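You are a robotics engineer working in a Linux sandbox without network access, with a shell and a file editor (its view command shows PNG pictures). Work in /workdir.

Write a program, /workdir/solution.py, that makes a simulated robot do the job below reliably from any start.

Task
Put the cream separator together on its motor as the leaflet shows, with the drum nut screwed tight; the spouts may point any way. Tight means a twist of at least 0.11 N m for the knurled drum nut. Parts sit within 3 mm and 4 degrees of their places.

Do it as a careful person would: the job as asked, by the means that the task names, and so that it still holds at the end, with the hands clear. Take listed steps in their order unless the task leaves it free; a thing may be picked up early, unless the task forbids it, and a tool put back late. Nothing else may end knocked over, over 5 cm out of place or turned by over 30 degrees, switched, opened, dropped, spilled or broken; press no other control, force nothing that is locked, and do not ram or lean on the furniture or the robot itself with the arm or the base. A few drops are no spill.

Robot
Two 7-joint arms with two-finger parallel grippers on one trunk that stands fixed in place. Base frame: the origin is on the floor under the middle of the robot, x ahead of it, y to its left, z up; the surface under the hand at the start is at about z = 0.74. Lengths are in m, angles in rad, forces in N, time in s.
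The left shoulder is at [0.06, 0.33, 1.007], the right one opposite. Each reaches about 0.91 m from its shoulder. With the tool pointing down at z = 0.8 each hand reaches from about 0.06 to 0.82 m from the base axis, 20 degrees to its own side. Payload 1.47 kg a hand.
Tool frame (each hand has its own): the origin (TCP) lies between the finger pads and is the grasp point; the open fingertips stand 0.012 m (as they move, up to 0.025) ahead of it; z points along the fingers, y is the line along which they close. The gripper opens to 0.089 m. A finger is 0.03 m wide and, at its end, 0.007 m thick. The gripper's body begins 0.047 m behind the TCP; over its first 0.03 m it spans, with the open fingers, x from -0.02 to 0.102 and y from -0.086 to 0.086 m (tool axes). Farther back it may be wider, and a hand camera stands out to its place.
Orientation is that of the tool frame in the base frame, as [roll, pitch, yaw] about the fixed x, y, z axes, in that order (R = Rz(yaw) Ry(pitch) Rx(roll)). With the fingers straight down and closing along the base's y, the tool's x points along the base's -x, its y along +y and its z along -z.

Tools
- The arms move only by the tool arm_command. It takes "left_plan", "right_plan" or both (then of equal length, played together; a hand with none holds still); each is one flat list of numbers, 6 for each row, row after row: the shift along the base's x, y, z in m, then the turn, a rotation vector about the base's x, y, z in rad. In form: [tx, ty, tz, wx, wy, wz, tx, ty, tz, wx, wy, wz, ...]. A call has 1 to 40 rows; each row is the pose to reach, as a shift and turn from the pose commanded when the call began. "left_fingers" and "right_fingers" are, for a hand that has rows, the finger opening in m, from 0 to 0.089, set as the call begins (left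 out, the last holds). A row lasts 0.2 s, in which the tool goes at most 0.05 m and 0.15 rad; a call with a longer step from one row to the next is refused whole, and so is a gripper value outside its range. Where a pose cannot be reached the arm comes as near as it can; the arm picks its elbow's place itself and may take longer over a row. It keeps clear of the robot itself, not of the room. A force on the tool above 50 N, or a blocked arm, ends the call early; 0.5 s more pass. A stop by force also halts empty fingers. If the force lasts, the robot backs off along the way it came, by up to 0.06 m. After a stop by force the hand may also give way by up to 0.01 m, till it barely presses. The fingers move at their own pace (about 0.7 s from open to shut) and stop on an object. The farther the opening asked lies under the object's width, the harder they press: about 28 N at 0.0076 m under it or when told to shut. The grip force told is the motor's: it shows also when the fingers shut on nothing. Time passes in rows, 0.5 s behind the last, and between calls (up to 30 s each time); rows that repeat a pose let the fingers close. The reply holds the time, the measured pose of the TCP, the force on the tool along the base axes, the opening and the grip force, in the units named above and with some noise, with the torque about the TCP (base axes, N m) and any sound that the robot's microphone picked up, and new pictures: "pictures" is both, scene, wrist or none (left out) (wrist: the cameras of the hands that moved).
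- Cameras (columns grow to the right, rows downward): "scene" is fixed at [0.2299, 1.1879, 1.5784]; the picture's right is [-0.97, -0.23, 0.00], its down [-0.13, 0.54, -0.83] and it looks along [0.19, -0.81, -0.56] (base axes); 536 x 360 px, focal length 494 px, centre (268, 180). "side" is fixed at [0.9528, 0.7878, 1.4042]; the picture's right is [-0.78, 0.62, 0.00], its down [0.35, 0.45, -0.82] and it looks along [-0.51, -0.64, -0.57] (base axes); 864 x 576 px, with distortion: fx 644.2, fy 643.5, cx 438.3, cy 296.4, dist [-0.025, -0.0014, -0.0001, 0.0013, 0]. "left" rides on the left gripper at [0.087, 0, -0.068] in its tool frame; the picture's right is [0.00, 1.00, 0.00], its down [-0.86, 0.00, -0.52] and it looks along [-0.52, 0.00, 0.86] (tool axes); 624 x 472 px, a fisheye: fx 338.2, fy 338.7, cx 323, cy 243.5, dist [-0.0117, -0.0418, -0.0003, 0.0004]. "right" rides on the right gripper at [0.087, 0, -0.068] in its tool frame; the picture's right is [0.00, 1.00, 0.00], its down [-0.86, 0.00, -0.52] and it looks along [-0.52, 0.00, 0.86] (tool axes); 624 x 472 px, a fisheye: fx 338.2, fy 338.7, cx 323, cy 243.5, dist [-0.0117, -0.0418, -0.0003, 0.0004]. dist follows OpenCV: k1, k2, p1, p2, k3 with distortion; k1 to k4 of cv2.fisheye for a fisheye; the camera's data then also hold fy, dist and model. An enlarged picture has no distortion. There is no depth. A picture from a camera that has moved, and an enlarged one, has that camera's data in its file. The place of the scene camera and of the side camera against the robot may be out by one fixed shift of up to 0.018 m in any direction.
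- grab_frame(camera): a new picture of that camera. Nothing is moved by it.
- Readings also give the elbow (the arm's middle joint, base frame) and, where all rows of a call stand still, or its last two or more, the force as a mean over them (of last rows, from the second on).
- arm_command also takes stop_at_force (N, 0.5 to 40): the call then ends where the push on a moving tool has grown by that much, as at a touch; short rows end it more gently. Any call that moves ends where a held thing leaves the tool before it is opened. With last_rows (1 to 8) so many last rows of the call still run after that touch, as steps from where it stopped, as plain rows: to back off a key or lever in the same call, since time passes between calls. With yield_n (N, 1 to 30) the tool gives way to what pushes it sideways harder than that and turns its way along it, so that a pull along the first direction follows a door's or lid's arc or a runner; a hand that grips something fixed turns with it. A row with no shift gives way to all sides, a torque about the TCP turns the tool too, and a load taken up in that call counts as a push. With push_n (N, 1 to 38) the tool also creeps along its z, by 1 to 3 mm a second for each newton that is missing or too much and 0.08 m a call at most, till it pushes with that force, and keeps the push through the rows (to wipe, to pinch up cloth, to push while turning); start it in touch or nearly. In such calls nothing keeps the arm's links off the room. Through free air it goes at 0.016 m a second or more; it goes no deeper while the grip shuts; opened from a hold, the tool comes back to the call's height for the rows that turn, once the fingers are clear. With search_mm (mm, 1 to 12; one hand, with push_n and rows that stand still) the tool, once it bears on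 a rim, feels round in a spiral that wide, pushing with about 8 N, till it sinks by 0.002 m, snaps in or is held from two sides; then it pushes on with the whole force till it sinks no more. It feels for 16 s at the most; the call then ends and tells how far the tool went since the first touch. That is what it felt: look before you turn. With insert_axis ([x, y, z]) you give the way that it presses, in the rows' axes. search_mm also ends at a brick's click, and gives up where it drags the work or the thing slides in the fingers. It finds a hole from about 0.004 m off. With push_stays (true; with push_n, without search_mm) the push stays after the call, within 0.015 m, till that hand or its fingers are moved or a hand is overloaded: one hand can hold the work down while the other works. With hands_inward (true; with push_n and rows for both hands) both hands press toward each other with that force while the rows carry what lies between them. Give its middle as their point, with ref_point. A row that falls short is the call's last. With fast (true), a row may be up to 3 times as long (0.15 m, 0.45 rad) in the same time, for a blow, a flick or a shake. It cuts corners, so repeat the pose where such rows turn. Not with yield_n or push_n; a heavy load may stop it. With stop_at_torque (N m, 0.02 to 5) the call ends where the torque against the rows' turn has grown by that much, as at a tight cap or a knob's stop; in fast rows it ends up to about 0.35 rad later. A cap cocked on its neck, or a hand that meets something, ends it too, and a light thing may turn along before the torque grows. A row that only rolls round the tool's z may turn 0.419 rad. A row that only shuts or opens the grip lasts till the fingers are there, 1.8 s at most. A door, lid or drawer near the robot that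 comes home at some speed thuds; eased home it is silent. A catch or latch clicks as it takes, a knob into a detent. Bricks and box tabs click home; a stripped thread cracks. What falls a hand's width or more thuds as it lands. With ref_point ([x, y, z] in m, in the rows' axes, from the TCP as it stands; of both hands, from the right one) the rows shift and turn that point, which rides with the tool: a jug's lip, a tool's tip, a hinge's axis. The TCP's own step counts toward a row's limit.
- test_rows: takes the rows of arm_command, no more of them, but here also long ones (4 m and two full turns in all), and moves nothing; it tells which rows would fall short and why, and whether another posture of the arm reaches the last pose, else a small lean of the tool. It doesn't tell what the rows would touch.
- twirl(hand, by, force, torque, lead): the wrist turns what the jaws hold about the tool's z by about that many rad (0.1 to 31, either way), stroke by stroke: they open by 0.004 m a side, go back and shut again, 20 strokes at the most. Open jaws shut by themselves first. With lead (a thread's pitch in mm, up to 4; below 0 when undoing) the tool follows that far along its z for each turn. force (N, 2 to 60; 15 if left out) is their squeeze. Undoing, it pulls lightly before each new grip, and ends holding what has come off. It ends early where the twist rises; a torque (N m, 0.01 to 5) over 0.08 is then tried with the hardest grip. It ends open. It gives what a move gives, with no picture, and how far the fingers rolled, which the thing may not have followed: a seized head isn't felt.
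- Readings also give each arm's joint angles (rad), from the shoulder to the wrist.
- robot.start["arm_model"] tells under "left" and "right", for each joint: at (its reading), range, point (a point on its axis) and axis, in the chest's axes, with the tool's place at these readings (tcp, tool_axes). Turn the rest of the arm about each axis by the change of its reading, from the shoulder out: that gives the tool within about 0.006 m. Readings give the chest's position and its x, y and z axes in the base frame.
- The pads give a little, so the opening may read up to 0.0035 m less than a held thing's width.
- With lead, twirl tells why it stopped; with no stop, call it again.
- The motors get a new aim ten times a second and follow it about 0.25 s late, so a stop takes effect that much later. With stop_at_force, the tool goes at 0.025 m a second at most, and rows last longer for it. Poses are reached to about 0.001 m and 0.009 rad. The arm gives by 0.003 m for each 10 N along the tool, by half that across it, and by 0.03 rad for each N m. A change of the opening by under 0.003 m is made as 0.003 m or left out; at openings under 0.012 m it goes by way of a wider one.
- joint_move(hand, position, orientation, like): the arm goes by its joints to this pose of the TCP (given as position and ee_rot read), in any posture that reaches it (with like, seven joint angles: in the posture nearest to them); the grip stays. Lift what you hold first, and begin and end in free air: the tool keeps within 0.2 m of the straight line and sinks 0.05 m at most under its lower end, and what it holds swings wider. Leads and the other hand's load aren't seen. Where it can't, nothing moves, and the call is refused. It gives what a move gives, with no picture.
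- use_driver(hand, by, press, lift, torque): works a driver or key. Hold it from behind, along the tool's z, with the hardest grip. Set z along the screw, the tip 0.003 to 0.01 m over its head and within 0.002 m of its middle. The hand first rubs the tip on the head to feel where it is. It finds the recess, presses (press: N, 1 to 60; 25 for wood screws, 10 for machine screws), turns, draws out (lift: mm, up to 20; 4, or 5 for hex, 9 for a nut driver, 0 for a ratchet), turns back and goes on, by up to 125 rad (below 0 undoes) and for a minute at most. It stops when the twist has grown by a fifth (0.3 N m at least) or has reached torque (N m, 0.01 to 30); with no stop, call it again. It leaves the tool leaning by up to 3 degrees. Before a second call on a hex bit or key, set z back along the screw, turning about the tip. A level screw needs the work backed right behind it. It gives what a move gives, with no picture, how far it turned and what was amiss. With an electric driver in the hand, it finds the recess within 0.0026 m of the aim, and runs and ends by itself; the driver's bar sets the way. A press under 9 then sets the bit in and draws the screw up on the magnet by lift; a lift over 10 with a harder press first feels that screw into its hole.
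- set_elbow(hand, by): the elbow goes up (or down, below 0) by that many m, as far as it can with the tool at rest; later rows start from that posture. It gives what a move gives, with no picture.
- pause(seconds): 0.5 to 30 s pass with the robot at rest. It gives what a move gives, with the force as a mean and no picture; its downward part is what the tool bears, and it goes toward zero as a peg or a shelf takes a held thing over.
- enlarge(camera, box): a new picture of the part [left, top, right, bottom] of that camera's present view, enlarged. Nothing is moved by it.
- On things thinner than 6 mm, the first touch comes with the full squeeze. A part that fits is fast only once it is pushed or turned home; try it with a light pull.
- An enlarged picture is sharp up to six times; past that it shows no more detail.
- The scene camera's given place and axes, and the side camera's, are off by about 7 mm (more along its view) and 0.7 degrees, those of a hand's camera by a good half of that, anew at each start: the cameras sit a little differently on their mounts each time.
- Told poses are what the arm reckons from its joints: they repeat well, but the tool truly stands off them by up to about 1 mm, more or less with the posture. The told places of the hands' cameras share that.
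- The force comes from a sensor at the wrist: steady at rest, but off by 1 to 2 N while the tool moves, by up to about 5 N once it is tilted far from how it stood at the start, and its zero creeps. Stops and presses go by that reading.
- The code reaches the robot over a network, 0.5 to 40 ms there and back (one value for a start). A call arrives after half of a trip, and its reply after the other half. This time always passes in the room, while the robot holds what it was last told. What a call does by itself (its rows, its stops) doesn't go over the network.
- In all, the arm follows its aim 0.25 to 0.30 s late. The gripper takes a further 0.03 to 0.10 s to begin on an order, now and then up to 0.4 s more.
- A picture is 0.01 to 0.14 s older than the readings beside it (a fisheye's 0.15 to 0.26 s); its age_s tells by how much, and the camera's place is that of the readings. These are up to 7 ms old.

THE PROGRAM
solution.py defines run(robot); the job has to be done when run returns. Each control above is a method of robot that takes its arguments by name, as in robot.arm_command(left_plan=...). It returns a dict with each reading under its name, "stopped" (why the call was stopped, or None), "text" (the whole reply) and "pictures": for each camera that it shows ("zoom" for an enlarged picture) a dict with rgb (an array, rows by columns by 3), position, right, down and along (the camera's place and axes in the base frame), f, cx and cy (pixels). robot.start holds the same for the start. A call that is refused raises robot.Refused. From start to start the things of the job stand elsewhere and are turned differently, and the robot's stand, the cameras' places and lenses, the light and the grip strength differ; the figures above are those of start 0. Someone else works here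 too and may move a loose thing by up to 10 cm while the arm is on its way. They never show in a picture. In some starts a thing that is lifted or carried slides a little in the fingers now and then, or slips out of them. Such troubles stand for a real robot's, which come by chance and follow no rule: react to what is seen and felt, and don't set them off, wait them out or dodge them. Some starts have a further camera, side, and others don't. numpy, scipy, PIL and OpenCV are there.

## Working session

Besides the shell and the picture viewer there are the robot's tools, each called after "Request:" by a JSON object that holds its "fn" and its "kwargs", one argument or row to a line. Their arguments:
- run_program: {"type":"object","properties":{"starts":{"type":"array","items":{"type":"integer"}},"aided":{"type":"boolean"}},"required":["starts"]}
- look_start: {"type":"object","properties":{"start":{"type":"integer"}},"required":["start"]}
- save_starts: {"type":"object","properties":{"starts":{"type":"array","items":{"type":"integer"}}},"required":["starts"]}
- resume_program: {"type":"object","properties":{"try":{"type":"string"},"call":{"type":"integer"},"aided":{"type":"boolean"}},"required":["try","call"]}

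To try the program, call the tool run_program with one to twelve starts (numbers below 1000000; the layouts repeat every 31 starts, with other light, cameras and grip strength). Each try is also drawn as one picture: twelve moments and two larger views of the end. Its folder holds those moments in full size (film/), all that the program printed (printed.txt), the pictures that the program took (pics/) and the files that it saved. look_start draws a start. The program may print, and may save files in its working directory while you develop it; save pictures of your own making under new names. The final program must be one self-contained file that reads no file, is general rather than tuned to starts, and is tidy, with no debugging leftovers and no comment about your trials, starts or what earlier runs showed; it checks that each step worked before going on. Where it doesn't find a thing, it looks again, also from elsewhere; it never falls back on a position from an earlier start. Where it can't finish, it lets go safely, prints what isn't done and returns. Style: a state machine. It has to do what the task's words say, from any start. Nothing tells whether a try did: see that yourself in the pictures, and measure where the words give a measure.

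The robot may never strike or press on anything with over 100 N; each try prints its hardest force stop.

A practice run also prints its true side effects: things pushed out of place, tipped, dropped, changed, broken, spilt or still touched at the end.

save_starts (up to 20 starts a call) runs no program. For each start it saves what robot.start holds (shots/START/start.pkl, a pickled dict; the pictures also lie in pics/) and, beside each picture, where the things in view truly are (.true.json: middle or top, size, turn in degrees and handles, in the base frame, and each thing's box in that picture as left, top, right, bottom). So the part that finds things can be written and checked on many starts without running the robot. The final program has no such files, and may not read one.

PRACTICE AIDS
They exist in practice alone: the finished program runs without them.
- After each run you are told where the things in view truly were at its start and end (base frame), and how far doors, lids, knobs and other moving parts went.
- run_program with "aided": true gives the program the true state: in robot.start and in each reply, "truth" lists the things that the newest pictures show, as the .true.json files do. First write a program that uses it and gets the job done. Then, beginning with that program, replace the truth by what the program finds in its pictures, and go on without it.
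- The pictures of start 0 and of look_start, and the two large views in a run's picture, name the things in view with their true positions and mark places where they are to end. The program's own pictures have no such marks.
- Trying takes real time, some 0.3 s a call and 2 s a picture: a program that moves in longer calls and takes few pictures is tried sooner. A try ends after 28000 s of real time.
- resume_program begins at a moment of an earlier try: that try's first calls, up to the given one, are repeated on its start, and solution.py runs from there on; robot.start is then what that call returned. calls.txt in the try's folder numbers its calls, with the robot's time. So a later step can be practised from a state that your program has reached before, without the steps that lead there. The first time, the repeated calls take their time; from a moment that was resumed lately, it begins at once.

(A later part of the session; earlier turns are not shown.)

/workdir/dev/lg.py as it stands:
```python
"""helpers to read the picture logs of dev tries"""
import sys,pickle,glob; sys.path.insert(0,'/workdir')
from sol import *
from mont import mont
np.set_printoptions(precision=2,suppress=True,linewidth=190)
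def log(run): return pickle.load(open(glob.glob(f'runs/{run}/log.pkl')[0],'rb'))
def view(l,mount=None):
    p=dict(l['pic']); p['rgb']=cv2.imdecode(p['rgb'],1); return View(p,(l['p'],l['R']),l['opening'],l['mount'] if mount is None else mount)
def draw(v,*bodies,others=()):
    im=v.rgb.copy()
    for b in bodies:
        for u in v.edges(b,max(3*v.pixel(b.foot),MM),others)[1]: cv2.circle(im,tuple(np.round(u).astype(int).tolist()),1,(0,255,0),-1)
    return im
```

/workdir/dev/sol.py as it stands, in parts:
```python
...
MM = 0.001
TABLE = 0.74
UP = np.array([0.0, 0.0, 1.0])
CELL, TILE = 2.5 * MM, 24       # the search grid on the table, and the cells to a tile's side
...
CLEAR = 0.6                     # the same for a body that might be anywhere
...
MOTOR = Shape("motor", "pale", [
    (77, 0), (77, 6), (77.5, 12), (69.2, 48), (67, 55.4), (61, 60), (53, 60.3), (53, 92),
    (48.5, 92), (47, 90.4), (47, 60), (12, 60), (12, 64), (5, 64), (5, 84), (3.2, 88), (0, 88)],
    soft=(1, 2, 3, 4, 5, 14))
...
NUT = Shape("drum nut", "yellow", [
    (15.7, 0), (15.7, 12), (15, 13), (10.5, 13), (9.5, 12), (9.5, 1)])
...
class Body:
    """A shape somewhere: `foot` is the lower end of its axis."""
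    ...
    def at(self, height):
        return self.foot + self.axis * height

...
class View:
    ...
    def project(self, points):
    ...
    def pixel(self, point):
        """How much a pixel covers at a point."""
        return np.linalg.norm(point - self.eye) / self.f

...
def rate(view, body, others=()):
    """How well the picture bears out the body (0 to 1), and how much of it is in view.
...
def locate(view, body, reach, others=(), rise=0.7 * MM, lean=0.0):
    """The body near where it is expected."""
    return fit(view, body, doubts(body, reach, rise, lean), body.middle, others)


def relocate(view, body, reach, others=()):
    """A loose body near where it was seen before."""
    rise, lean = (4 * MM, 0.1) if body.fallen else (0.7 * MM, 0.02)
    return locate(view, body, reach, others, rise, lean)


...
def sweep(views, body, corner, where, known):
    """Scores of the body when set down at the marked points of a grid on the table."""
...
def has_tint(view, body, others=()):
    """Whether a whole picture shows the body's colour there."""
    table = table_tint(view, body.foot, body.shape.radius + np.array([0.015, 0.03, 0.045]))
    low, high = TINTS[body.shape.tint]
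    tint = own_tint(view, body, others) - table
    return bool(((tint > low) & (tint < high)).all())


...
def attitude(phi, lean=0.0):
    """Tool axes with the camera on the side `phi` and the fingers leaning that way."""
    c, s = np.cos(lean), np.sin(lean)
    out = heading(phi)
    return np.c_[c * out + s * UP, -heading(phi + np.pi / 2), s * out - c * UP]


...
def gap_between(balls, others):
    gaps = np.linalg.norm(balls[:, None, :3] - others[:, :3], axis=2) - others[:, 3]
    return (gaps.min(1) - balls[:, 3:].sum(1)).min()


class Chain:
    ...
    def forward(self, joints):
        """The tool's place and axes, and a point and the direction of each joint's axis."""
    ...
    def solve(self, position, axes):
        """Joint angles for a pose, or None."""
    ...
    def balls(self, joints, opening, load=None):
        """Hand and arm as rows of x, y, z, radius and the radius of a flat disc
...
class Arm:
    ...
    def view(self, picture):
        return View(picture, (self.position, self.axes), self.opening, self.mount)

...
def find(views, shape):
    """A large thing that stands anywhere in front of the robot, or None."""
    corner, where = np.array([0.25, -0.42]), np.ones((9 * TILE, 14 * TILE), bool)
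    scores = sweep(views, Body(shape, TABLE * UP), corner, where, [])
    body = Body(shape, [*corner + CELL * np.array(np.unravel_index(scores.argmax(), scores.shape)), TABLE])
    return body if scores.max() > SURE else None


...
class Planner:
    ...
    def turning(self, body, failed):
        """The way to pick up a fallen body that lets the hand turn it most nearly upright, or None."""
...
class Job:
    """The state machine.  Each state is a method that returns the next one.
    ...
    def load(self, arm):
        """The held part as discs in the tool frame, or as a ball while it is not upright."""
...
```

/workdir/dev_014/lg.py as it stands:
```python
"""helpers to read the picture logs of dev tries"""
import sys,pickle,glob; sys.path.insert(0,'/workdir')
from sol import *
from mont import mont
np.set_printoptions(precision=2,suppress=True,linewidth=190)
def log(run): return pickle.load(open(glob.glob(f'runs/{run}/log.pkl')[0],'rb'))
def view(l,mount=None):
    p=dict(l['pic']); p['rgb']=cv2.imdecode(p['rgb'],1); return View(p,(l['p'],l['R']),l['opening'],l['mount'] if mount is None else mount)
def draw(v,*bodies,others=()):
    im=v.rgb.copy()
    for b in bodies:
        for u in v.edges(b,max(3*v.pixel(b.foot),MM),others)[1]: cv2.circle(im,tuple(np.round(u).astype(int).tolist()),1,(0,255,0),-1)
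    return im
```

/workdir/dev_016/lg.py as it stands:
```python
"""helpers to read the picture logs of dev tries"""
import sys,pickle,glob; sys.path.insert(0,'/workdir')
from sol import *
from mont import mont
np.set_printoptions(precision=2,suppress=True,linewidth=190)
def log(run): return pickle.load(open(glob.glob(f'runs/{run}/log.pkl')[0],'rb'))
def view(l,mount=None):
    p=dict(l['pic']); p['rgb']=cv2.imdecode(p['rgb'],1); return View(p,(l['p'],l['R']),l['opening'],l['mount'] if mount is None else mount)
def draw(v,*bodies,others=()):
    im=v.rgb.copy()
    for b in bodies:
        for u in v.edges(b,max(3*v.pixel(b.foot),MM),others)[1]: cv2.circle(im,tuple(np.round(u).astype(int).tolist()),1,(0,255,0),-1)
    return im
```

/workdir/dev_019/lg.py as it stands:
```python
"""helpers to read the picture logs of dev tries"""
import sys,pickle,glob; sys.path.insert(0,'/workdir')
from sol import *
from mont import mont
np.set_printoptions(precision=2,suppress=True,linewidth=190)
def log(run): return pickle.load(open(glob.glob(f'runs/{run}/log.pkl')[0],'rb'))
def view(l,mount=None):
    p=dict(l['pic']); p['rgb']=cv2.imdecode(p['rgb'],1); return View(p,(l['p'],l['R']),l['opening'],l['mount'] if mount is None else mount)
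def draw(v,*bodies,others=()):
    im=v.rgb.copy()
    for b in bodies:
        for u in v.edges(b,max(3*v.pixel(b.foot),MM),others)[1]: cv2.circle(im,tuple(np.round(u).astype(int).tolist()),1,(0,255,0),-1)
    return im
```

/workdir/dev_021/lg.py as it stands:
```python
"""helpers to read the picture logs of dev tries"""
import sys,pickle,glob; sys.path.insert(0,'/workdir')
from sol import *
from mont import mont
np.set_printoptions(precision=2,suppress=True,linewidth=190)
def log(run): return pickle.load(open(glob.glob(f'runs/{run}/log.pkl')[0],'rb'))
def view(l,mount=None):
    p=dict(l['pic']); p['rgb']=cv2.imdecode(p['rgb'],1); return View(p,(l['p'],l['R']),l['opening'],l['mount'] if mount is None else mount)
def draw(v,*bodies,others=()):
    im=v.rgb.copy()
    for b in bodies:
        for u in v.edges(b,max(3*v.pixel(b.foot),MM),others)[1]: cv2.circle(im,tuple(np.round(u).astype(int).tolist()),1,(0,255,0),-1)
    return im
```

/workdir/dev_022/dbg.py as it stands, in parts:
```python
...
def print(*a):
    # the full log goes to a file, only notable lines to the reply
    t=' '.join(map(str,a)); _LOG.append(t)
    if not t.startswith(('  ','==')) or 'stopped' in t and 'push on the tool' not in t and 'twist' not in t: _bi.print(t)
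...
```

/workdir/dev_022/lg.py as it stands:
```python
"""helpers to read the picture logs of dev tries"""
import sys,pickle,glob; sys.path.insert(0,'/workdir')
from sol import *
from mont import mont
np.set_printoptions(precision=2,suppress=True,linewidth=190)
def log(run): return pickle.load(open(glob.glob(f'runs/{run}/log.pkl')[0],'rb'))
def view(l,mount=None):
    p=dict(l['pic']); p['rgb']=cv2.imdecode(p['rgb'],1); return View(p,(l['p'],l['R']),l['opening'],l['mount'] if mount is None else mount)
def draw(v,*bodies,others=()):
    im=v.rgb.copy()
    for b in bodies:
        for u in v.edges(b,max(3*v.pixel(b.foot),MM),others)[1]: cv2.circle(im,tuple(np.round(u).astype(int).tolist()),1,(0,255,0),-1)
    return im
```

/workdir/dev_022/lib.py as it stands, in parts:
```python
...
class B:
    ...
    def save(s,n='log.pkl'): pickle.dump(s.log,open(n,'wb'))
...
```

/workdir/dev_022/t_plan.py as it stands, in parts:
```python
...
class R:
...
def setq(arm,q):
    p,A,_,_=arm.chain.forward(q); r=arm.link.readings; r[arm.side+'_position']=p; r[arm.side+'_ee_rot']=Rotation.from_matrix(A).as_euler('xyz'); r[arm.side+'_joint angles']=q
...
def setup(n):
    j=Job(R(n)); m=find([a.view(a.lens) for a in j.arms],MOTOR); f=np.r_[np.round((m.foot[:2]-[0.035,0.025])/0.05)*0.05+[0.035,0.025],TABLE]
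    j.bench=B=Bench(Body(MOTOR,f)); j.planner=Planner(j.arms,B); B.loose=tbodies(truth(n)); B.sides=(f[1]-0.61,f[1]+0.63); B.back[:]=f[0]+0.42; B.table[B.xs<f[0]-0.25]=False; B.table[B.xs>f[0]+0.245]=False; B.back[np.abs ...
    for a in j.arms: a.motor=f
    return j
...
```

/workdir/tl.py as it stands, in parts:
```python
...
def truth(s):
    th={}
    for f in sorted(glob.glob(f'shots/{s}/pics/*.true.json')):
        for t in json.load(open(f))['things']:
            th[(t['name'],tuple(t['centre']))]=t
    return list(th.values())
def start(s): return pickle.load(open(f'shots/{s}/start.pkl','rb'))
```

Request:
{"fn": "resume_program", "kwargs": {
  "try": "023_start131",
  "call": 7
}}

```text
start 131: the program ran to its end; ended at 10 s after 0 calls; force stops 0; side effects: none; picture: runs/026_start131/film.png
truly, at the start (base frame, m): drum base middle [0.421, 0.098, 0.778], turned -73.0 degrees; drum cone middle [0.525, 0.449, 0.752], turned 108.0 degrees; drum cone middle [0.513, 0.622, 0.752], turned 118.0 degrees; drum cone middle [0.602, 0.285, 0.752], turned 153.0 degrees; drum hood middle [0.764, 0.215, 0.768], turned 87.0 degrees; skim milk spout middle [0.702, 0.499, 0.756], turned 51.0 degrees; cream spout middle [0.452, -0.105, 0.756], turned -106.0 degrees; float chamber middle [0.54, -0.318, 0.757], turned 148.0 degrees; float middle [0.61, -0.032, 0.746], turned -101.0 degrees; milk hopper middle [0.724, -0.176, 0.769], turned -4.0 degrees; hopper plug middle [0.48, 0.19, 0.772], turned -16.0 degrees; knurled drum nut middle [0.414, 0.197, 0.746], turned 142.0 degrees; round block middle [0.685, -0.03, 0.75], turned -90.0 degrees
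truly, at the end (base frame, m): drum base middle [0.421, 0.098, 0.778], turned -73.0 degrees; drum cone middle [0.525, 0.449, 0.752], turned 108.0 degrees; drum cone middle [0.513, 0.622, 0.752], turned 118.0 degrees; drum cone middle [0.602, 0.285, 0.752], turned 153.0 degrees; drum hood middle [0.764, 0.215, 0.768], turned 87.0 degrees; skim milk spout middle [0.702, 0.499, 0.756], turned 51.0 degrees; cream spout middle [0.452, -0.105, 0.756], turned -106.0 degrees; float chamber middle [0.54, -0.318, 0.757], turned 148.0 degrees; float middle [0.61, -0.032, 0.746], turned -101.0 degrees; milk hopper middle [0.724, -0.176, 0.769], turned -4.0 degrees; hopper plug middle [0.48, 0.19, 0.772], turned -16.0 degrees; knurled drum nut middle [0.414, 0.197, 0.746], turned 142.0 degrees; round block middle [0.685, -0.03, 0.75], turned -90.0 degrees
{'right_position': [0.4267, -0.1898, 0.9614], 'right_ee_rot': [3.114, -0.047, 2.475], 'right_joint angles': [1.131, -0.34, -0.731, 2.314, -0.192, 1.089, -1.957], 'right_elbow': [0.0659, -0.3999, 1.296], 'left_position': [0.3605, 0.3304, 0.9569], 'left_elbow': [-0.0579, 0.3321, 1.2799]}
lbow: [0.0659, -0.3999, 1.296]
the right forearm leant on something, up to 19 N
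chest position: [0.0002, 0.0002, 1.0071]
chest axes: [[1.0, 0.0, -0.0001], [0.0, 1.0, -0.0002], [0.0001, 0.0002, 1.0]]
stops so far: 1
stopped (right hand): the arm was blocked; the commanded pose is now the measured one
```

Request:
{"fn": "resume_program", "kwargs": {
  "try": "023_start131",
  "call": 8
}}

```text
start 131: the program ran to its end; ended at 12 s after 0 calls; force stops 0; side effects: none; picture: runs/027_start131/film.png
truly, at the start (base frame, m): drum base middle [0.421, 0.098, 0.778], turned -73.0 degrees; drum cone middle [0.525, 0.449, 0.752], turned 108.0 degrees; drum cone middle [0.513, 0.622, 0.752], turned 118.0 degrees; drum cone middle [0.602, 0.285, 0.752], turned 153.0 degrees; drum hood middle [0.764, 0.215, 0.768], turned 87.0 degrees; skim milk spout middle [0.702, 0.499, 0.756], turned 51.0 degrees; cream spout middle [0.452, -0.105, 0.756], turned -106.0 degrees; float chamber middle [0.54, -0.318, 0.757], turned 148.0 degrees; float middle [0.61, -0.032, 0.746], turned -101.0 degrees; milk hopper middle [0.724, -0.176, 0.769], turned -4.0 degrees; hopper plug middle [0.48, 0.19, 0.772], turned -16.0 degrees; knurled drum nut middle [0.414, 0.197, 0.746], turned 142.0 degrees; round block middle [0.685, -0.03, 0.75], turned -90.0 degrees
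truly, at the end (base frame, m): drum base middle [0.421, 0.098, 0.778], turned -73.0 degrees; drum cone middle [0.525, 0.449, 0.752], turned 108.0 degrees; drum cone middle [0.513, 0.622, 0.752], turned 118.0 degrees; drum cone middle [0.602, 0.285, 0.752], turned 153.0 degrees; drum hood middle [0.764, 0.215, 0.768], turned 87.0 degrees; skim milk spout middle [0.702, 0.499, 0.756], turned 51.0 degrees; cream spout middle [0.452, -0.105, 0.756], turned -106.0 degrees; float chamber middle [0.54, -0.318, 0.757], turned 148.0 degrees; float middle [0.61, -0.032, 0.746], turned -101.0 degrees; milk hopper middle [0.724, -0.176, 0.769], turned -4.0 degrees; hopper plug middle [0.48, 0.19, 0.772], turned -16.0 degrees; knurled drum nut middle [0.414, 0.197, 0.746], turned 142.0 degrees; round block middle [0.685, -0.03, 0.75], turned -90.0 degrees
{'right_position': [0.4236, -0.1941, 0.9595], 'right_ee_rot': [3.122, -0.051, 2.367], 'right_joint angles': [0.984, -0.319, -0.606, 2.33, -0.143, 1.082, -1.895], 'right_elbow': [0.0569, -0.3889, 1.299], 'left_position': [0.3604, 0.3302, 0.9571], 'left_elbow': [-0.0579, 0.3321, 1.2799]}
rearm leant on something, up to 47 N
chest position: [0.0001, -0.0001, 1.0071]
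chest axes: [[1.0, 0.0, 0.0], [0.0, 1.0, 0.0001], [0.0, -0.0001, 1.0]]
hardest press of base, trunk or arm so far: 42 N
stops so far: 2
stopped (right hand): the arm was blocked; the commanded pose is now the measured one
```

```bash
cd /workdir; ./build.sh final; export OMP_NUM_THREADS=1; cat > dev/t_wall.py <<'E'
import sys; sys.path.insert(0,'/workdir/dev')
from t_plan import *
np.set_printoptions(precision=3,suppress=True,linewidth=190)
j=setup(131); a=j.arms[1]; F=j.bench.motor.foot
Q=[[1.44,-0.269,-0.93,2.234,-0.244,1.082,-2.499],[1.131,-0.34,-0.731,2.314,-0.192,1.089,-1.957],[0.984,-0.319,-0.606,2.33,-0.143,1.082,-1.895]]
for q in Q:
    q=np.array(q); p,A,P,L=a.chain.forward(q); b=a.chain.balls(q,0.089)
    print('elbow',P[3]-F*[1,1,0],'axis4',L[3],'wrist',P[4]-F*[1,1,0],'axis5',L[4],'axis6',L[5]); print(b[-8:,:4]-[*F[:2],0,0])
print(a.chain.points, a.chain.lines, a.chain.zero); g=a.chain.solve(*a.parking); print(g)
for q in np.linspace(Q[0],g,9): p,A,P,L=a.chain.forward(q); print(q,P[3]-F*[1,1,0],L[3])
E
python3 dev/t_wall.py; ls pics
```

```text
elbow [-0.489 -0.508  1.298] axis4 [-0.492  0.844  0.213] wrist [-0.208 -0.32   1.204] axis5 [ 0.707  0.53  -0.468] axis6 [-0.6  0.8 -0. ]
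[[-0.489 -0.508  1.298  0.07 ]
 [-0.507 -0.481  1.152  0.07 ]
 [-0.232 -0.288  1.204  0.055]
 [-0.184 -0.352  1.204  0.055]
 [-0.254 -0.354  1.234  0.055]
 [-0.3   -0.389  1.265  0.055]
 [-0.346 -0.423  1.295  0.055]
 [-0.392 -0.458  1.326  0.055]]
elbow [-0.519 -0.525  1.296] axis4 [-0.406  0.886  0.223] wrist [-0.219 -0.365  1.207] axis5 [ 0.761  0.463 -0.455] axis6 [-0.495  0.867  0.054]
[[-0.519 -0.525  1.296  0.07 ]
 [-0.522 -0.49   1.152  0.07 ]
 [-0.239 -0.331  1.209  0.055]
 [-0.199 -0.4    1.205  0.055]
 [-0.269 -0.395  1.237  0.055]
 [-0.318 -0.425  1.266  0.055]
 [-0.368 -0.456  1.296  0.055]
 [-0.417 -0.486  1.326  0.055]]
elbow [-0.528 -0.514  1.299] axis4 [-0.385  0.905  0.179] wrist [-0.223 -0.366  1.206] axis5 [ 0.777  0.422 -0.467] axis6 [-0.452  0.89   0.053]
[[-0.528 -0.514  1.299  0.07 ]
 [-0.527 -0.484  1.153  0.07 ]
 [-0.242 -0.33   1.208  0.055]
 [-0.205 -0.402  1.204  0.055]
 [-0.274 -0.394  1.236  0.055]
 [-0.324 -0.421  1.267  0.055]
 [-0.375 -0.448  1.297  0.055]
 [-0.425 -0.476  1.327  0.055]]
[[ 0.06  -0.33   0.   ]
 [ 0.06  -0.33   0.   ]
 [ 0.049 -0.427  0.276]
 [ 0.092 -0.399  0.288]
 [ 0.379 -0.197  0.293]
 [ 0.379 -0.197  0.293]
 [ 0.438 -0.149  0.196]] [[ 0.     0.     1.   ]
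 [-0.993  0.117  0.   ]
 [-0.039 -0.33   0.943]
 [-0.562  0.788  0.252]
 [ 0.767  0.61  -0.199]
 [-0.623  0.782  0.   ]
 [ 0.001  0.001 -1.   ]] [ 1.453 -0.338 -0.863  2.002 -0.26   1.369 -2.47 ]
[ 0.    -0.588  0.     2.6    0.     1.13   0.   ]
[ 1.44  -0.269 -0.93   2.234 -0.244  1.082 -2.499] [-0.489 -0.508  1.298] [-0.492  0.844  0.213]
[ 1.26  -0.309 -0.814  2.28  -0.213  1.088 -2.187] [-0.505 -0.519  1.297] [-0.442  0.869  0.221]
[ 1.08  -0.349 -0.698  2.325 -0.183  1.094 -1.874] [-0.525 -0.526  1.296] [-0.392  0.894  0.22 ]
[ 0.9   -0.389 -0.581  2.371 -0.152  1.1   -1.562] [-0.546 -0.528  1.295] [-0.339  0.917  0.208]
[ 0.72  -0.429 -0.465  2.417 -0.122  1.106 -1.249] [-0.569 -0.525  1.293] [-0.283  0.941  0.186]
[ 0.54  -0.469 -0.349  2.463 -0.091  1.112 -0.937] [-0.591 -0.516  1.291] [-0.222  0.963  0.154]
[ 0.36  -0.508 -0.233  2.508 -0.061  1.118 -0.625] [-0.612 -0.501  1.288] [-0.155  0.982  0.112]
[ 0.18  -0.548 -0.116  2.554 -0.03   1.124 -0.312] [-0.63  -0.48   1.284] [-0.081  0.995  0.06 ]
[ 0.    -0.588  0.     2.6    0.     1.13   0.   ] [-0.644 -0.455  1.28 ] [-0.  1. -0.]
a0.png
a1.png
a2.png
a3.png
blob.png
c90.png
feet.png
leaf.png
m0.png
o.png
shelf.png
shelf2.png
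```

View /workdir/runs/026_start131/film/00_10s.png

```text
The path /workdir/runs/026_start131/film/00_10s.png does not exist. Please provide a valid path.
```

```bash
cd /workdir; ls runs/026_start131 runs/026_start131/film; export OMP_NUM_THREADS=1; python3 - <<'E'
import pickle,glob,numpy as np
# start postures: how far the elbows stand from the table's ends
import sys; sys.path.insert(0,'/workdir/dev')
from t_plan import *
np.set_printoptions(precision=3,suppress=True,linewidth=190)
for d in sorted(glob.glob('shots/*'),key=lambda s:int(s.split('/')[1])):
    n=int(d.split('/')[1]); s=pickle.load(open(d+'/start.pkl','rb'))
    blk=[t for t in truth(n) if t['name']=='round block']
    my=blk[0]['centre'][1]+0.155 if blk else np.nan
    print(n,'my %.3f'%my,'R',np.array(s['right_position']),np.array(s['right_joint angles'])[[0,2,6]],'elb-m %.3f'%(s['right_elbow'][1]-my),'L elb-m %.3f'%(s['left_elbow'][1]-my),np.array(s['left_joint angles'])[[0,2]])
E
```

```text
runs/026_start131:
calls.txt
film
film.png
printed.txt
solution.py

runs/026_start131/film:
00_6s.png
01_6s.png
02_6s.png
03_6s.png
04_6s.png
05_6s.png
06_10s.png
07_10s.png
08_10s.png
09_10s.png
10_10s.png
11_10s.png
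0 my 0.025 R [ 0.427 -0.178  1.073] [ 1.454 -0.841 -2.435] elb-m -0.459 L elb-m 0.372 [ 0.927 -0.284]
1 my -0.025 R [ 0.41  -0.215  1.083] [ 1.372 -0.773 -2.435] elb-m -0.441 L elb-m 0.368 [ 0.913 -0.398]
2 my -0.025 R [ 0.409 -0.218  1.039] [ 1.372 -0.813 -2.412] elb-m -0.451 L elb-m 0.363 [ 0.922 -0.393]
3 my 0.125 R [ 0.445 -0.128  1.036] [ 0.922 -0.407 -2.601] elb-m -0.468 L elb-m 0.317 [ 1.098 -0.421]
4 my nan R [ 0.345 -0.185  1.109] [ 1.089 -0.422 -2.412] elb-m nan L elb-m nan [ 1.063 -0.387]
5 my nan R [ 0.391 -0.247  1.085] [ 1.319 -0.728 -2.428] elb-m nan L elb-m nan [ 1.075 -0.412]
6 my 0.025 R [ 0.417 -0.2    1.035] [ 1.4   -0.838 -2.421] elb-m -0.483 L elb-m 0.394 [ 0.909 -0.297]
7 my 0.125 R [ 0.45  -0.11   1.034] [ 0.524 -0.009 -2.627] elb-m -0.445 L elb-m 0.300 [ 1.267 -0.763]
8 my nan R [ 0.387 -0.061  1.114] [ 0.661  0.024 -2.456] elb-m nan L elb-m nan [ 0.902 -0.679]
9 my 0.025 R [ 0.427 -0.179  1.07 ] [ 1.452 -0.843 -2.433] elb-m -0.461 L elb-m 0.336 [ 0.874 -0.202]
10 my 0.025 R [ 0.433 -0.163  1.021] [ 1.447 -0.881 -2.45 ] elb-m -0.441 L elb-m 0.409 [ 1.068 -0.408]
11 my nan R [ 0.363 -0.287  1.105] [ 1.297 -0.672 -2.412] elb-m nan L elb-m nan [0.476 0.028]
12 my 0.025 R [ 0.424 -0.185  1.044] [ 1.447 -0.859 -2.417] elb-m -0.471 L elb-m 0.323 [ 0.696 -0.234]
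13 my 0.075 R [ 0.372 -0.123  1.079] [ 1.066 -0.387 -2.417] elb-m -0.472 L elb-m 0.368 [ 0.916 -0.483]
14 my nan R [ 0.387 -0.057  1.091] [ 0.611  0.075 -2.459] elb-m nan L elb-m nan [ 0.925 -0.494]
15 my 0.025 R [ 0.425 -0.183  1.083] [ 1.443 -0.827 -2.438] elb-m -0.462 L elb-m 0.404 [ 1.065 -0.4  ]
16 my nan R [ 0.379 -0.098  1.116] [ 1.021 -0.326 -2.428] elb-m nan L elb-m nan [ 1.457 -0.885]
17 my nan R [ 0.401 -0.232  1.103] [ 1.36  -0.742 -2.435] elb-m nan L elb-m nan [0.583 0.126]
18 my 0.125 R [ 0.388 -0.054  1.071] [ 0.632  0.061 -2.452] elb-m -0.451 L elb-m 0.304 [ 0.913 -0.476]
19 my 0.025 R [ 0.44  -0.143  1.041] [ 1.47  -0.881 -2.47 ] elb-m -0.419 L elb-m 0.358 [ 1.033 -0.538]
20 my -0.025 R [ 0.419 -0.197  1.071] [ 1.412 -0.812 -2.429] elb-m -0.428 L elb-m 0.402 [ 0.663 -0.269]
21 my 0.075 R [ 0.443 -0.134  1.06 ] [ 1.068 -0.536 -2.581] elb-m -0.429 L elb-m 0.449 [ 1.374 -0.866]
22 my 0.025 R [ 0.396 -0.24   1.048] [ 1.316 -0.768 -2.419] elb-m -0.519 L elb-m 0.392 [ 1.066 -0.394]
23 my -0.075 R [ 0.331 -0.209  1.126] [ 1.141 -0.449 -2.384] elb-m -0.400 L elb-m 0.362 [0.428 0.222]
24 my 0.075 R [ 0.415 -0.205  1.029] [ 1.1   -0.635 -2.559] elb-m -0.498 L elb-m 0.298 [ 0.663 -0.262]
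25 my 0.125 R [ 0.385 -0.073  1.105] [ 0.642  0.024 -2.475] elb-m -0.460 L elb-m 0.317 [ 0.944 -0.721]
26 my nan R [ 0.36  -0.153  1.115] [ 1.241 -0.511 -2.358] elb-m nan L elb-m nan [ 0.637 -0.272]
27 my 0.125 R [ 0.385 -0.073  1.089] [ 0.689 -0.017 -2.468] elb-m -0.463 L elb-m 0.355 [ 1.339 -0.791]
28 my nan R [ 0.352 -0.17   1.109] [ 1.112 -0.433 -2.405] elb-m nan L elb-m nan [ 0.665 -0.014]
29 my 0.025 R [ 0.402 -0.229  1.061] [ 1.34  -0.77  -2.424] elb-m -0.508 L elb-m 0.331 [ 0.686 -0.248]
30 my 0.075 R [ 0.373 -0.12   1.113] [ 0.946 -0.283 -2.457] elb-m -0.456 L elb-m 0.335 [ 1.093 -0.405]
31 my nan R [ 0.367 -0.137  1.078] [ 1.056 -0.389 -2.423] elb-m nan L elb-m nan [ 1.065 -0.394]
131 my 0.125 R [ 0.439 -0.149  1.054] [ 1.454 -0.862 -2.47 ] elb-m -0.524 L elb-m 0.288 [ 0.909 -0.475]
```

```bash
cd /workdir; python3 - <<'E'
from PIL import Image
a=Image.open('runs/026_start131/film/11_10s.png').convert('RGB'); print(a.size)
w,h=a.size; c=a.crop((w//2,0,w,h//2)).resize((700,int(700*h/w)),Image.LANCZOS)
b=Image.open('pics/shelf.png').convert('RGB'); print(b.size); b.thumbnail((700,700))
o=Image.new('RGB',(1400,max(c.size[1],b.size[1]))); o.paste(c,(0,0)); o.paste(b,(700,0)); o.save('pics/block131.png')
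E
```

```text
(640, 400)
(1920, 854)
```

View /workdir/pics/block131.png

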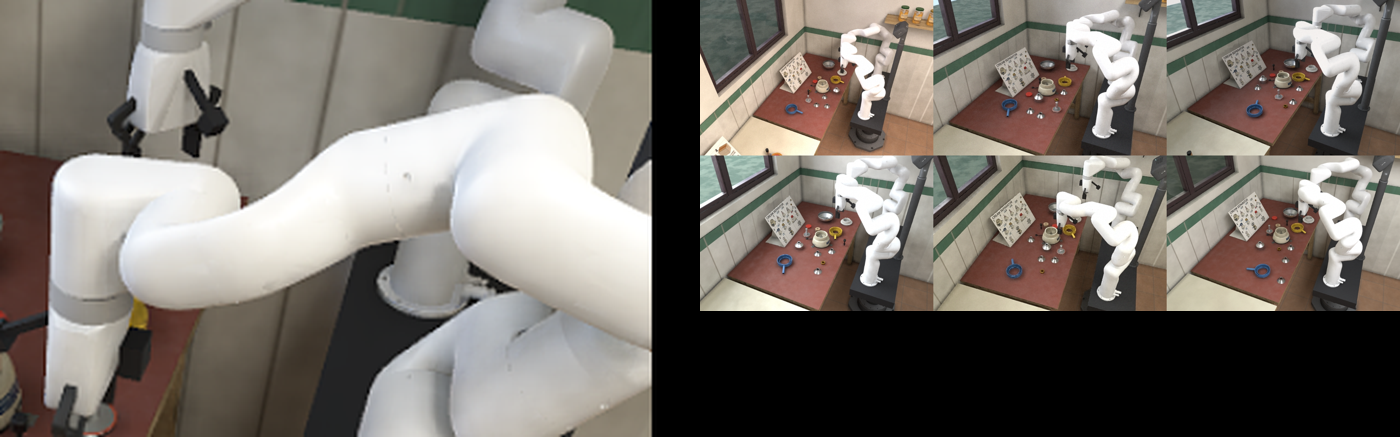

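Request:
{"fn": "save_starts", "kwargs": {
  "starts": [158,162,163,169,173,180,182,189,193,194,200,204,211,213,168,176,179,185]
}}

```text
shots/158: start.pkl, pics/000_scene.true.json, pics/000_right.true.json, pics/000_left.true.json, pics/000_side.true.json
shots/162: start.pkl, pics/000_scene.true.json, pics/000_right.true.json, pics/000_left.true.json, pics/000_side.true.json
shots/163: start.pkl, pics/000_scene.true.json, pics/000_right.true.json, pics/000_left.true.json, pics/000_side.true.json
shots/169: start.pkl, pics/000_scene.true.json, pics/000_right.true.json, pics/000_left.true.json, pics/000_side.true.json
shots/173: start.pkl, pics/000_scene.true.json, pics/000_right.true.json, pics/000_left.true.json, pics/000_side.true.json
shots/180: start.pkl, pics/000_scene.true.json, pics/000_right.true.json, pics/000_left.true.json, pics/000_side.true.json
shots/182: start.pkl, pics/000_scene.true.json, pics/000_right.true.json, pics/000_left.true.json, pics/000_side.true.json
shots/189: start.pkl, pics/000_scene.true.json, pics/000_right.true.json, pics/000_left.true.json, pics/000_side.true.json
shots/193: start.pkl, pics/000_scene.true.json, pics/000_right.true.json, pics/000_left.true.json, pics/000_side.true.json
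shots/194: start.pkl, pics/000_scene.true.json, pics/000_right.true.json, pics/000_left.true.json, pics/000_side.true.json
shots/200: start.pkl, pics/000_scene.true.json, pics/000_right.true.json, pics/000_left.true.json, pics/000_side.true.json
shots/204: start.pkl, pics/000_scene.true.json, pics/000_right.true.json, pics/000_left.true.json, pics/000_side.true.json
shots/211: start.pkl, pics/000_scene.true.json, pics/000_right.true.json, pics/000_left.true.json, pics/000_side.true.json
shots/213: start.pkl, pics/000_scene.true.json, pics/000_right.true.json, pics/000_left.true.json, pics/000_side.true.json
shots/168: start.pkl, pics/000_scene.true.json, pics/000_right.true.json, pics/000_left.true.json, pics/000_side.true.json
shots/176: start.pkl, pics/000_scene.true.json, pics/000_right.true.json, pics/000_left.true.json, pics/000_side.true.json
shots/179: start.pkl, pics/000_scene.true.json, pics/000_right.true.json, pics/000_left.true.json, pics/000_side.true.json
shots/185: start.pkl, pics/000_scene.true.json, pics/000_right.true.json, pics/000_left.true.json, pics/000_side.true.json
```

```bash
cd /workdir; export OMP_NUM_THREADS=1; cat > dev/t_wall.py <<'E'
"""how far the right forearm's cap goes toward the wall (from the motor) on the first moves"""
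import sys,glob; sys.path.insert(0,'/workdir/dev')
from t_plan import *
def cap(a,q):
    p,A,P,L=a.chain.forward(q); return min((P[3]-0.055*L[3])[1],(P[3]+0.055*L[3])[1])-0.045
def shelf(a,q,f):
    b=a.chain.balls(q,0.089); return (np.linalg.norm(np.maximum((b[:,:3]-f-[-0.496,-0.41,0.6775])*[1,1,-1],0),axis=1)-b[:,3]).min()
def down(a):
    q=a.joints; p,A=a.position,a.axes; g=[cap(a,q)]
    for z in np.linspace(p[2],a.parking[0][2],20):
        pl,to,P,L=a.chain.forward(q); J=np.c_[np.cross(L,pl-P),L].T
        q=q+np.linalg.pinv(J)@np.r_[np.r_[p[:2],z]-pl,Rotation.from_matrix(A@to.T).as_rotvec()]; g.append(cap(a,q))
    setq(a,q); return g
for n in sorted(int(d.split('/')[1]) for d in glob.glob('shots/*')):
    j=setup(n); F=j.bench.motor.foot; a=j.arms[1]; g=np.array(down(a))-F[1]; q=a.joints; goal=a.chain.solve(*a.parking)
    mid=a.chain.solve(a.position,attitude(0))
    d=min(cap(a,x) for x in np.linspace(q,goal,30))-F[1]; path=np.r_[np.linspace(q,mid,30),np.linspace(mid,goal,20)]; v=min(cap(a,x) for x in path)-F[1]
    l=j.arms[0]; down(l); lm=l.chain.solve(l.position,attitude(0)); gap=min(gap_between(l.chain.balls(x,0.089),a.chain.balls(q,0.089)) for x in np.linspace(l.joints,lm,20))
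    if d<-0.58 or gap<0.05: print(n,F[:2].round(3),'start %.0f low %.0f direct %.0f via %.0f shelf %.0f hands %.0f'%(g[0]*1e3,g[-1]*1e3,d*1e3,v*1e3,1e3*min(shelf(a,x,F) for x in path),gap*1e3))
E
python3 dev/t_wall.py
```

```text
3 [0.585 0.125] start -561 low -550 direct -586 via -566 shelf 34 hands 127
4 [0.535 0.075] start -610 low -615 direct -615 via -615 shelf 47 hands 125
22 [0.485 0.025] start -602 low -606 direct -606 via -606 shelf 55 hands 192
24 [0.435 0.075] start -589 low -581 direct -582 via -581 shelf 61 hands 203
26 [0.585 0.075] start -593 low -597 direct -598 via -597 shelf 37 hands 180
29 [0.535 0.025] start -591 low -595 direct -595 via -595 shelf 53 hands 197
131 [0.585 0.125] start -613 low -601 direct -625 via -601 shelf 35 hands 172
158 [0.585 0.125] start -565 low -555 direct -581 via -573 shelf 35 hands 110
162 [0.585 0.125] start -595 low -587 direct -605 via -587 shelf 35 hands 170
169 [0.685 0.325] start -793 low -784 direct -798 via -784 shelf 32 hands 183
180 [0.535 0.125] start -579 low -569 direct -590 via -574 shelf 44 hands 194
182 [0.535 0.125] start -590 low -583 direct -597 via -583 shelf 44 hands 169
185 [0.535 0.075] start -592 low -584 direct -594 via -584 shelf 44 hands 186
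189 [0.585 0.125] start -592 low -582 direct -599 via -582 shelf 35 hands 449
193 [0.585 0.125] start -582 low -571 direct -596 via -571 shelf 35 hands 163
194 [0.585 0.125] start -611 low -611 direct -628 via -611 shelf 35 hands 150
213 [0.535 0.125] start -580 low -571 direct -587 via -574 shelf 44 hands 202
```

```bash
cd /workdir; export OMP_NUM_THREADS=1; cat > dev/t_find.py <<'E'
import sys,glob; sys.path.insert(0,'/workdir/dev')
from t_plan import *
np.set_printoptions(precision=3,suppress=True,linewidth=190)
M={}
for n in sorted(int(d.split('/')[1]) for d in glob.glob('shots/*')):
    j=Job(R(n)); views=[a.view(a.lens) for a in j.arms]
    corner,where=np.array([0.25,-0.42]),np.ones((9*TILE,14*TILE),bool)
    sc=sweep(views,Body(MOTOR,TABLE*UP),corner,where,[]); o=[]
    for k in range(3):
        ij=np.array(np.unravel_index(sc.argmax(),sc.shape)); b=Body(MOTOR,[*corner+CELL*ij,TABLE]); s=sc.max()
        sc[np.hypot(*np.ix_(np.arange(sc.shape[0])-ij[0],np.arange(sc.shape[1])-ij[1]))<24]=0
        v=max(views,key=lambda v:rate(v,b)[1]); f=locate(v,b,6*MM,rise=3*MM)
        o.append('%s %.2f fit %.2f sh %.2f %s'%(b.foot[:2],s,f.score,rate(v,f)[1],'T' if has_tint(v,f) else '-'))
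    print(n,' | '.join(o[:2 if n!=169 else 3]))
E
python3 dev/t_find.py | awk '{print}' | sort -k4,4n | (head -12; echo ...; tail -3); python3 dev/t_find.py | awk -F'|' '{print $2}' | sort -k5,5nr | head -4
```

```text
28 [ 0.58  -0.082] 0.83 fit 0.85 sh 1.00 T | [0.657 0.24 ] 0.50 fit 0.27 sh 0.96 T
23 [ 0.542 -0.08 ] 0.75 fit 0.86 sh 1.00 T | [ 0.63  -0.292] 0.42 fit 0.50 sh 1.00 T
11 [ 0.585 -0.077] 0.77 fit 0.72 sh 0.91 T | [ 0.407 -0.383] 0.44 fit 0.42 sh 1.00 -
17 [ 0.583 -0.077] 0.82 fit 0.84 sh 0.96 T | [ 0.787 -0.037] 0.40 fit 0.41 sh 1.00 T
2 [ 0.585 -0.03 ] 0.73 fit 0.74 sh 0.94 T | [0.655 0.208] 0.43 fit 0.51 sh 1.00 T
20 [ 0.532 -0.03 ] 0.82 fit 0.78 sh 1.00 T | [0.655 0.34 ] 0.46 fit 0.17 sh 0.76 T
1 [ 0.58  -0.025] 0.81 fit 0.86 sh 0.91 T | [ 0.728 -0.315] 0.46 fit 0.21 sh 1.00 -
5 [ 0.585 -0.022] 0.84 fit 0.83 sh 0.76 T | [0.545 0.36 ] 0.47 fit 0.45 sh 0.85 T
168 [0.535 0.07 ] 0.73 fit 0.85 sh 1.00 T | [0.56  0.415] 0.44 fit 0.50 sh 0.80 T
173 [0.483 0.12 ] 0.77 fit 0.82 sh 1.00 T | [0.292 0.015] 0.57 fit 0.56 sh 0.99 T
193 [0.585 0.12 ] 0.83 fit 0.84 sh 1.00 T | [0.61  0.413] 0.42 fit 0.36 sh 0.73 -
26 [0.588 0.07 ] 0.74 fit 0.74 sh 0.91 T | [0.732 0.247] 0.51 fit 0.47 sh 1.00 T
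...
 [0.292 0.015] 0.57 fit 0.56 sh 0.99 T
 [0.69  0.303] 0.54 fit 0.52 sh 1.00 T
 [0.703 0.345] 0.52 fit 0.52 sh 0.99 T
 [0.655 0.208] 0.43 fit 0.51 sh 1.00 T
```

```bash
cd /workdir; export OMP_NUM_THREADS=1; python3 dev/t_find.py > /tmp/find.txt; grep '^169' /tmp/find.txt; sed 's/\[ /[/g; s/ \]/]/g' /tmp/find.txt | awk '{print $4,$6,$8,$1}' | sort -n | head -8; echo; sed 's/\[ /[/g; s/ \]/]/g' /tmp/find.txt | awk '{print $6,$4,$8,$1}' | sort -n | head -8; python3 - <<'E'
from PIL import Image
a=[Image.open(f'shots/169/pics/000_{c}.png').convert('RGB') for c in('left','right')]
o=Image.new('RGB',(1248,472)); o.paste(a[0],(0,0)); o.paste(a[1],(624,0)); o.save('pics/s169.png')
E
```

```text
169 [0.71 0.35] 0.52 fit 0.50 sh 1.00 T | [ 0.627 -0.22 ] 0.40 fit 0.42 sh 1.00 T | [ 0.458 -0.057] 0.38 fit 0.24 sh 1.00 T
0.52 0.50 1.00 169
0.69 0.71 1.00 15
0.72 0.82 0.97 211
0.73 0.71 1.00 27
0.73 0.74 0.94 2
0.73 0.85 1.00 168
0.74 0.74 0.91 26
0.74 0.76 1.00 31

0.50 0.52 1.00 169
0.71 0.69 1.00 15
0.71 0.73 1.00 27
0.72 0.77 0.91 11
0.74 0.73 0.94 2
0.74 0.74 0.91 26
0.76 0.74 1.00 31
0.76 0.77 1.00 182
```

View /workdir/pics/s169.png

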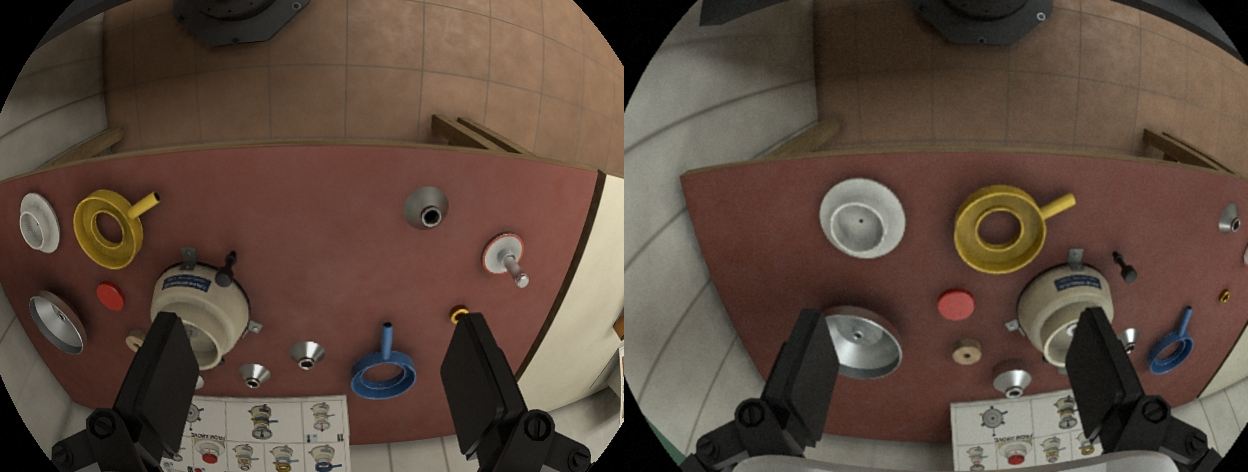

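```bash
cd /workdir; export OMP_NUM_THREADS=1
grep -h "let go at drum nut" runs/02[013]_*/full.txt | awk '{for(i=1;i<=NF;i++) if($i ~ /\]$/){print $i; break}}' | sort -n | uniq -c | tr '\n' ' '; echo; grep "let go at drum nut" runs/023_start13[68]/full.txt; cd dev; cat > t_nut.py <<'E'
import os; os.chdir('/workdir')
from lg import *
ims=[]
for run in ('023_start138','023_start136'):
    for l in log(run):
        if l['state']==('approach','drum nut') and l['pic'].get('model')!='fisheye':
            t=[t for t in l['truth'] if 'nut' in t['name']][0]; v=view(l); b=Body(NUT,[*t['centre'][:2],TABLE]); f=relocate(v,b,9*MM)
            o=Body(NUT,f.at(NUT.height),-f.axis); g=relocate(v,o,4*MM)
            print(run,t['tilt'],'upright %.2f overturned %.2f'%(f.score,g.score),(g.middle-f.middle)*1e3)
            u=v.project(f.middle)[0].astype(int); r=int(0.024/v.pixel(f.foot)); ims.append(cv2.resize(v.rgb[max(u[1]-r,0):u[1]+r,max(u[0]-r,0):u[0]+r],(260,260)))
cv2.imwrite('pics/nut.png',np.hstack(ims)[...,::-1])
E
python3 t_nut.py
```

```text
      3 ]       2 877.1]       1 878.1]       2 878.4]       3 878.5]       4 878.6]       3 878.7]       7 878.8]       3 878.9]       1 879.1] 
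runs/023_start136/full.txt:   let go at drum nut [534.7  22.4 877.1] tilt 0.4 sc 0.00 seat 879
runs/023_start138/full.txt:   let go at drum nut [634.3  77.  877.1] tilt 0.4 sc 0.00 seat 879
023_start138 0 upright 0.82 overturned 0.51 [ 0.3  -0.02  0.04]
023_start138 180 upright 0.80 overturned 0.53 [ 0.23 -0.23  0.19]
023_start136 0 upright 0.91 overturned 0.64 [ 0.3  -0.09  0.11]
023_start136 180 upright 0.90 overturned 0.65 [ 0.24 -0.27  0.24]
```

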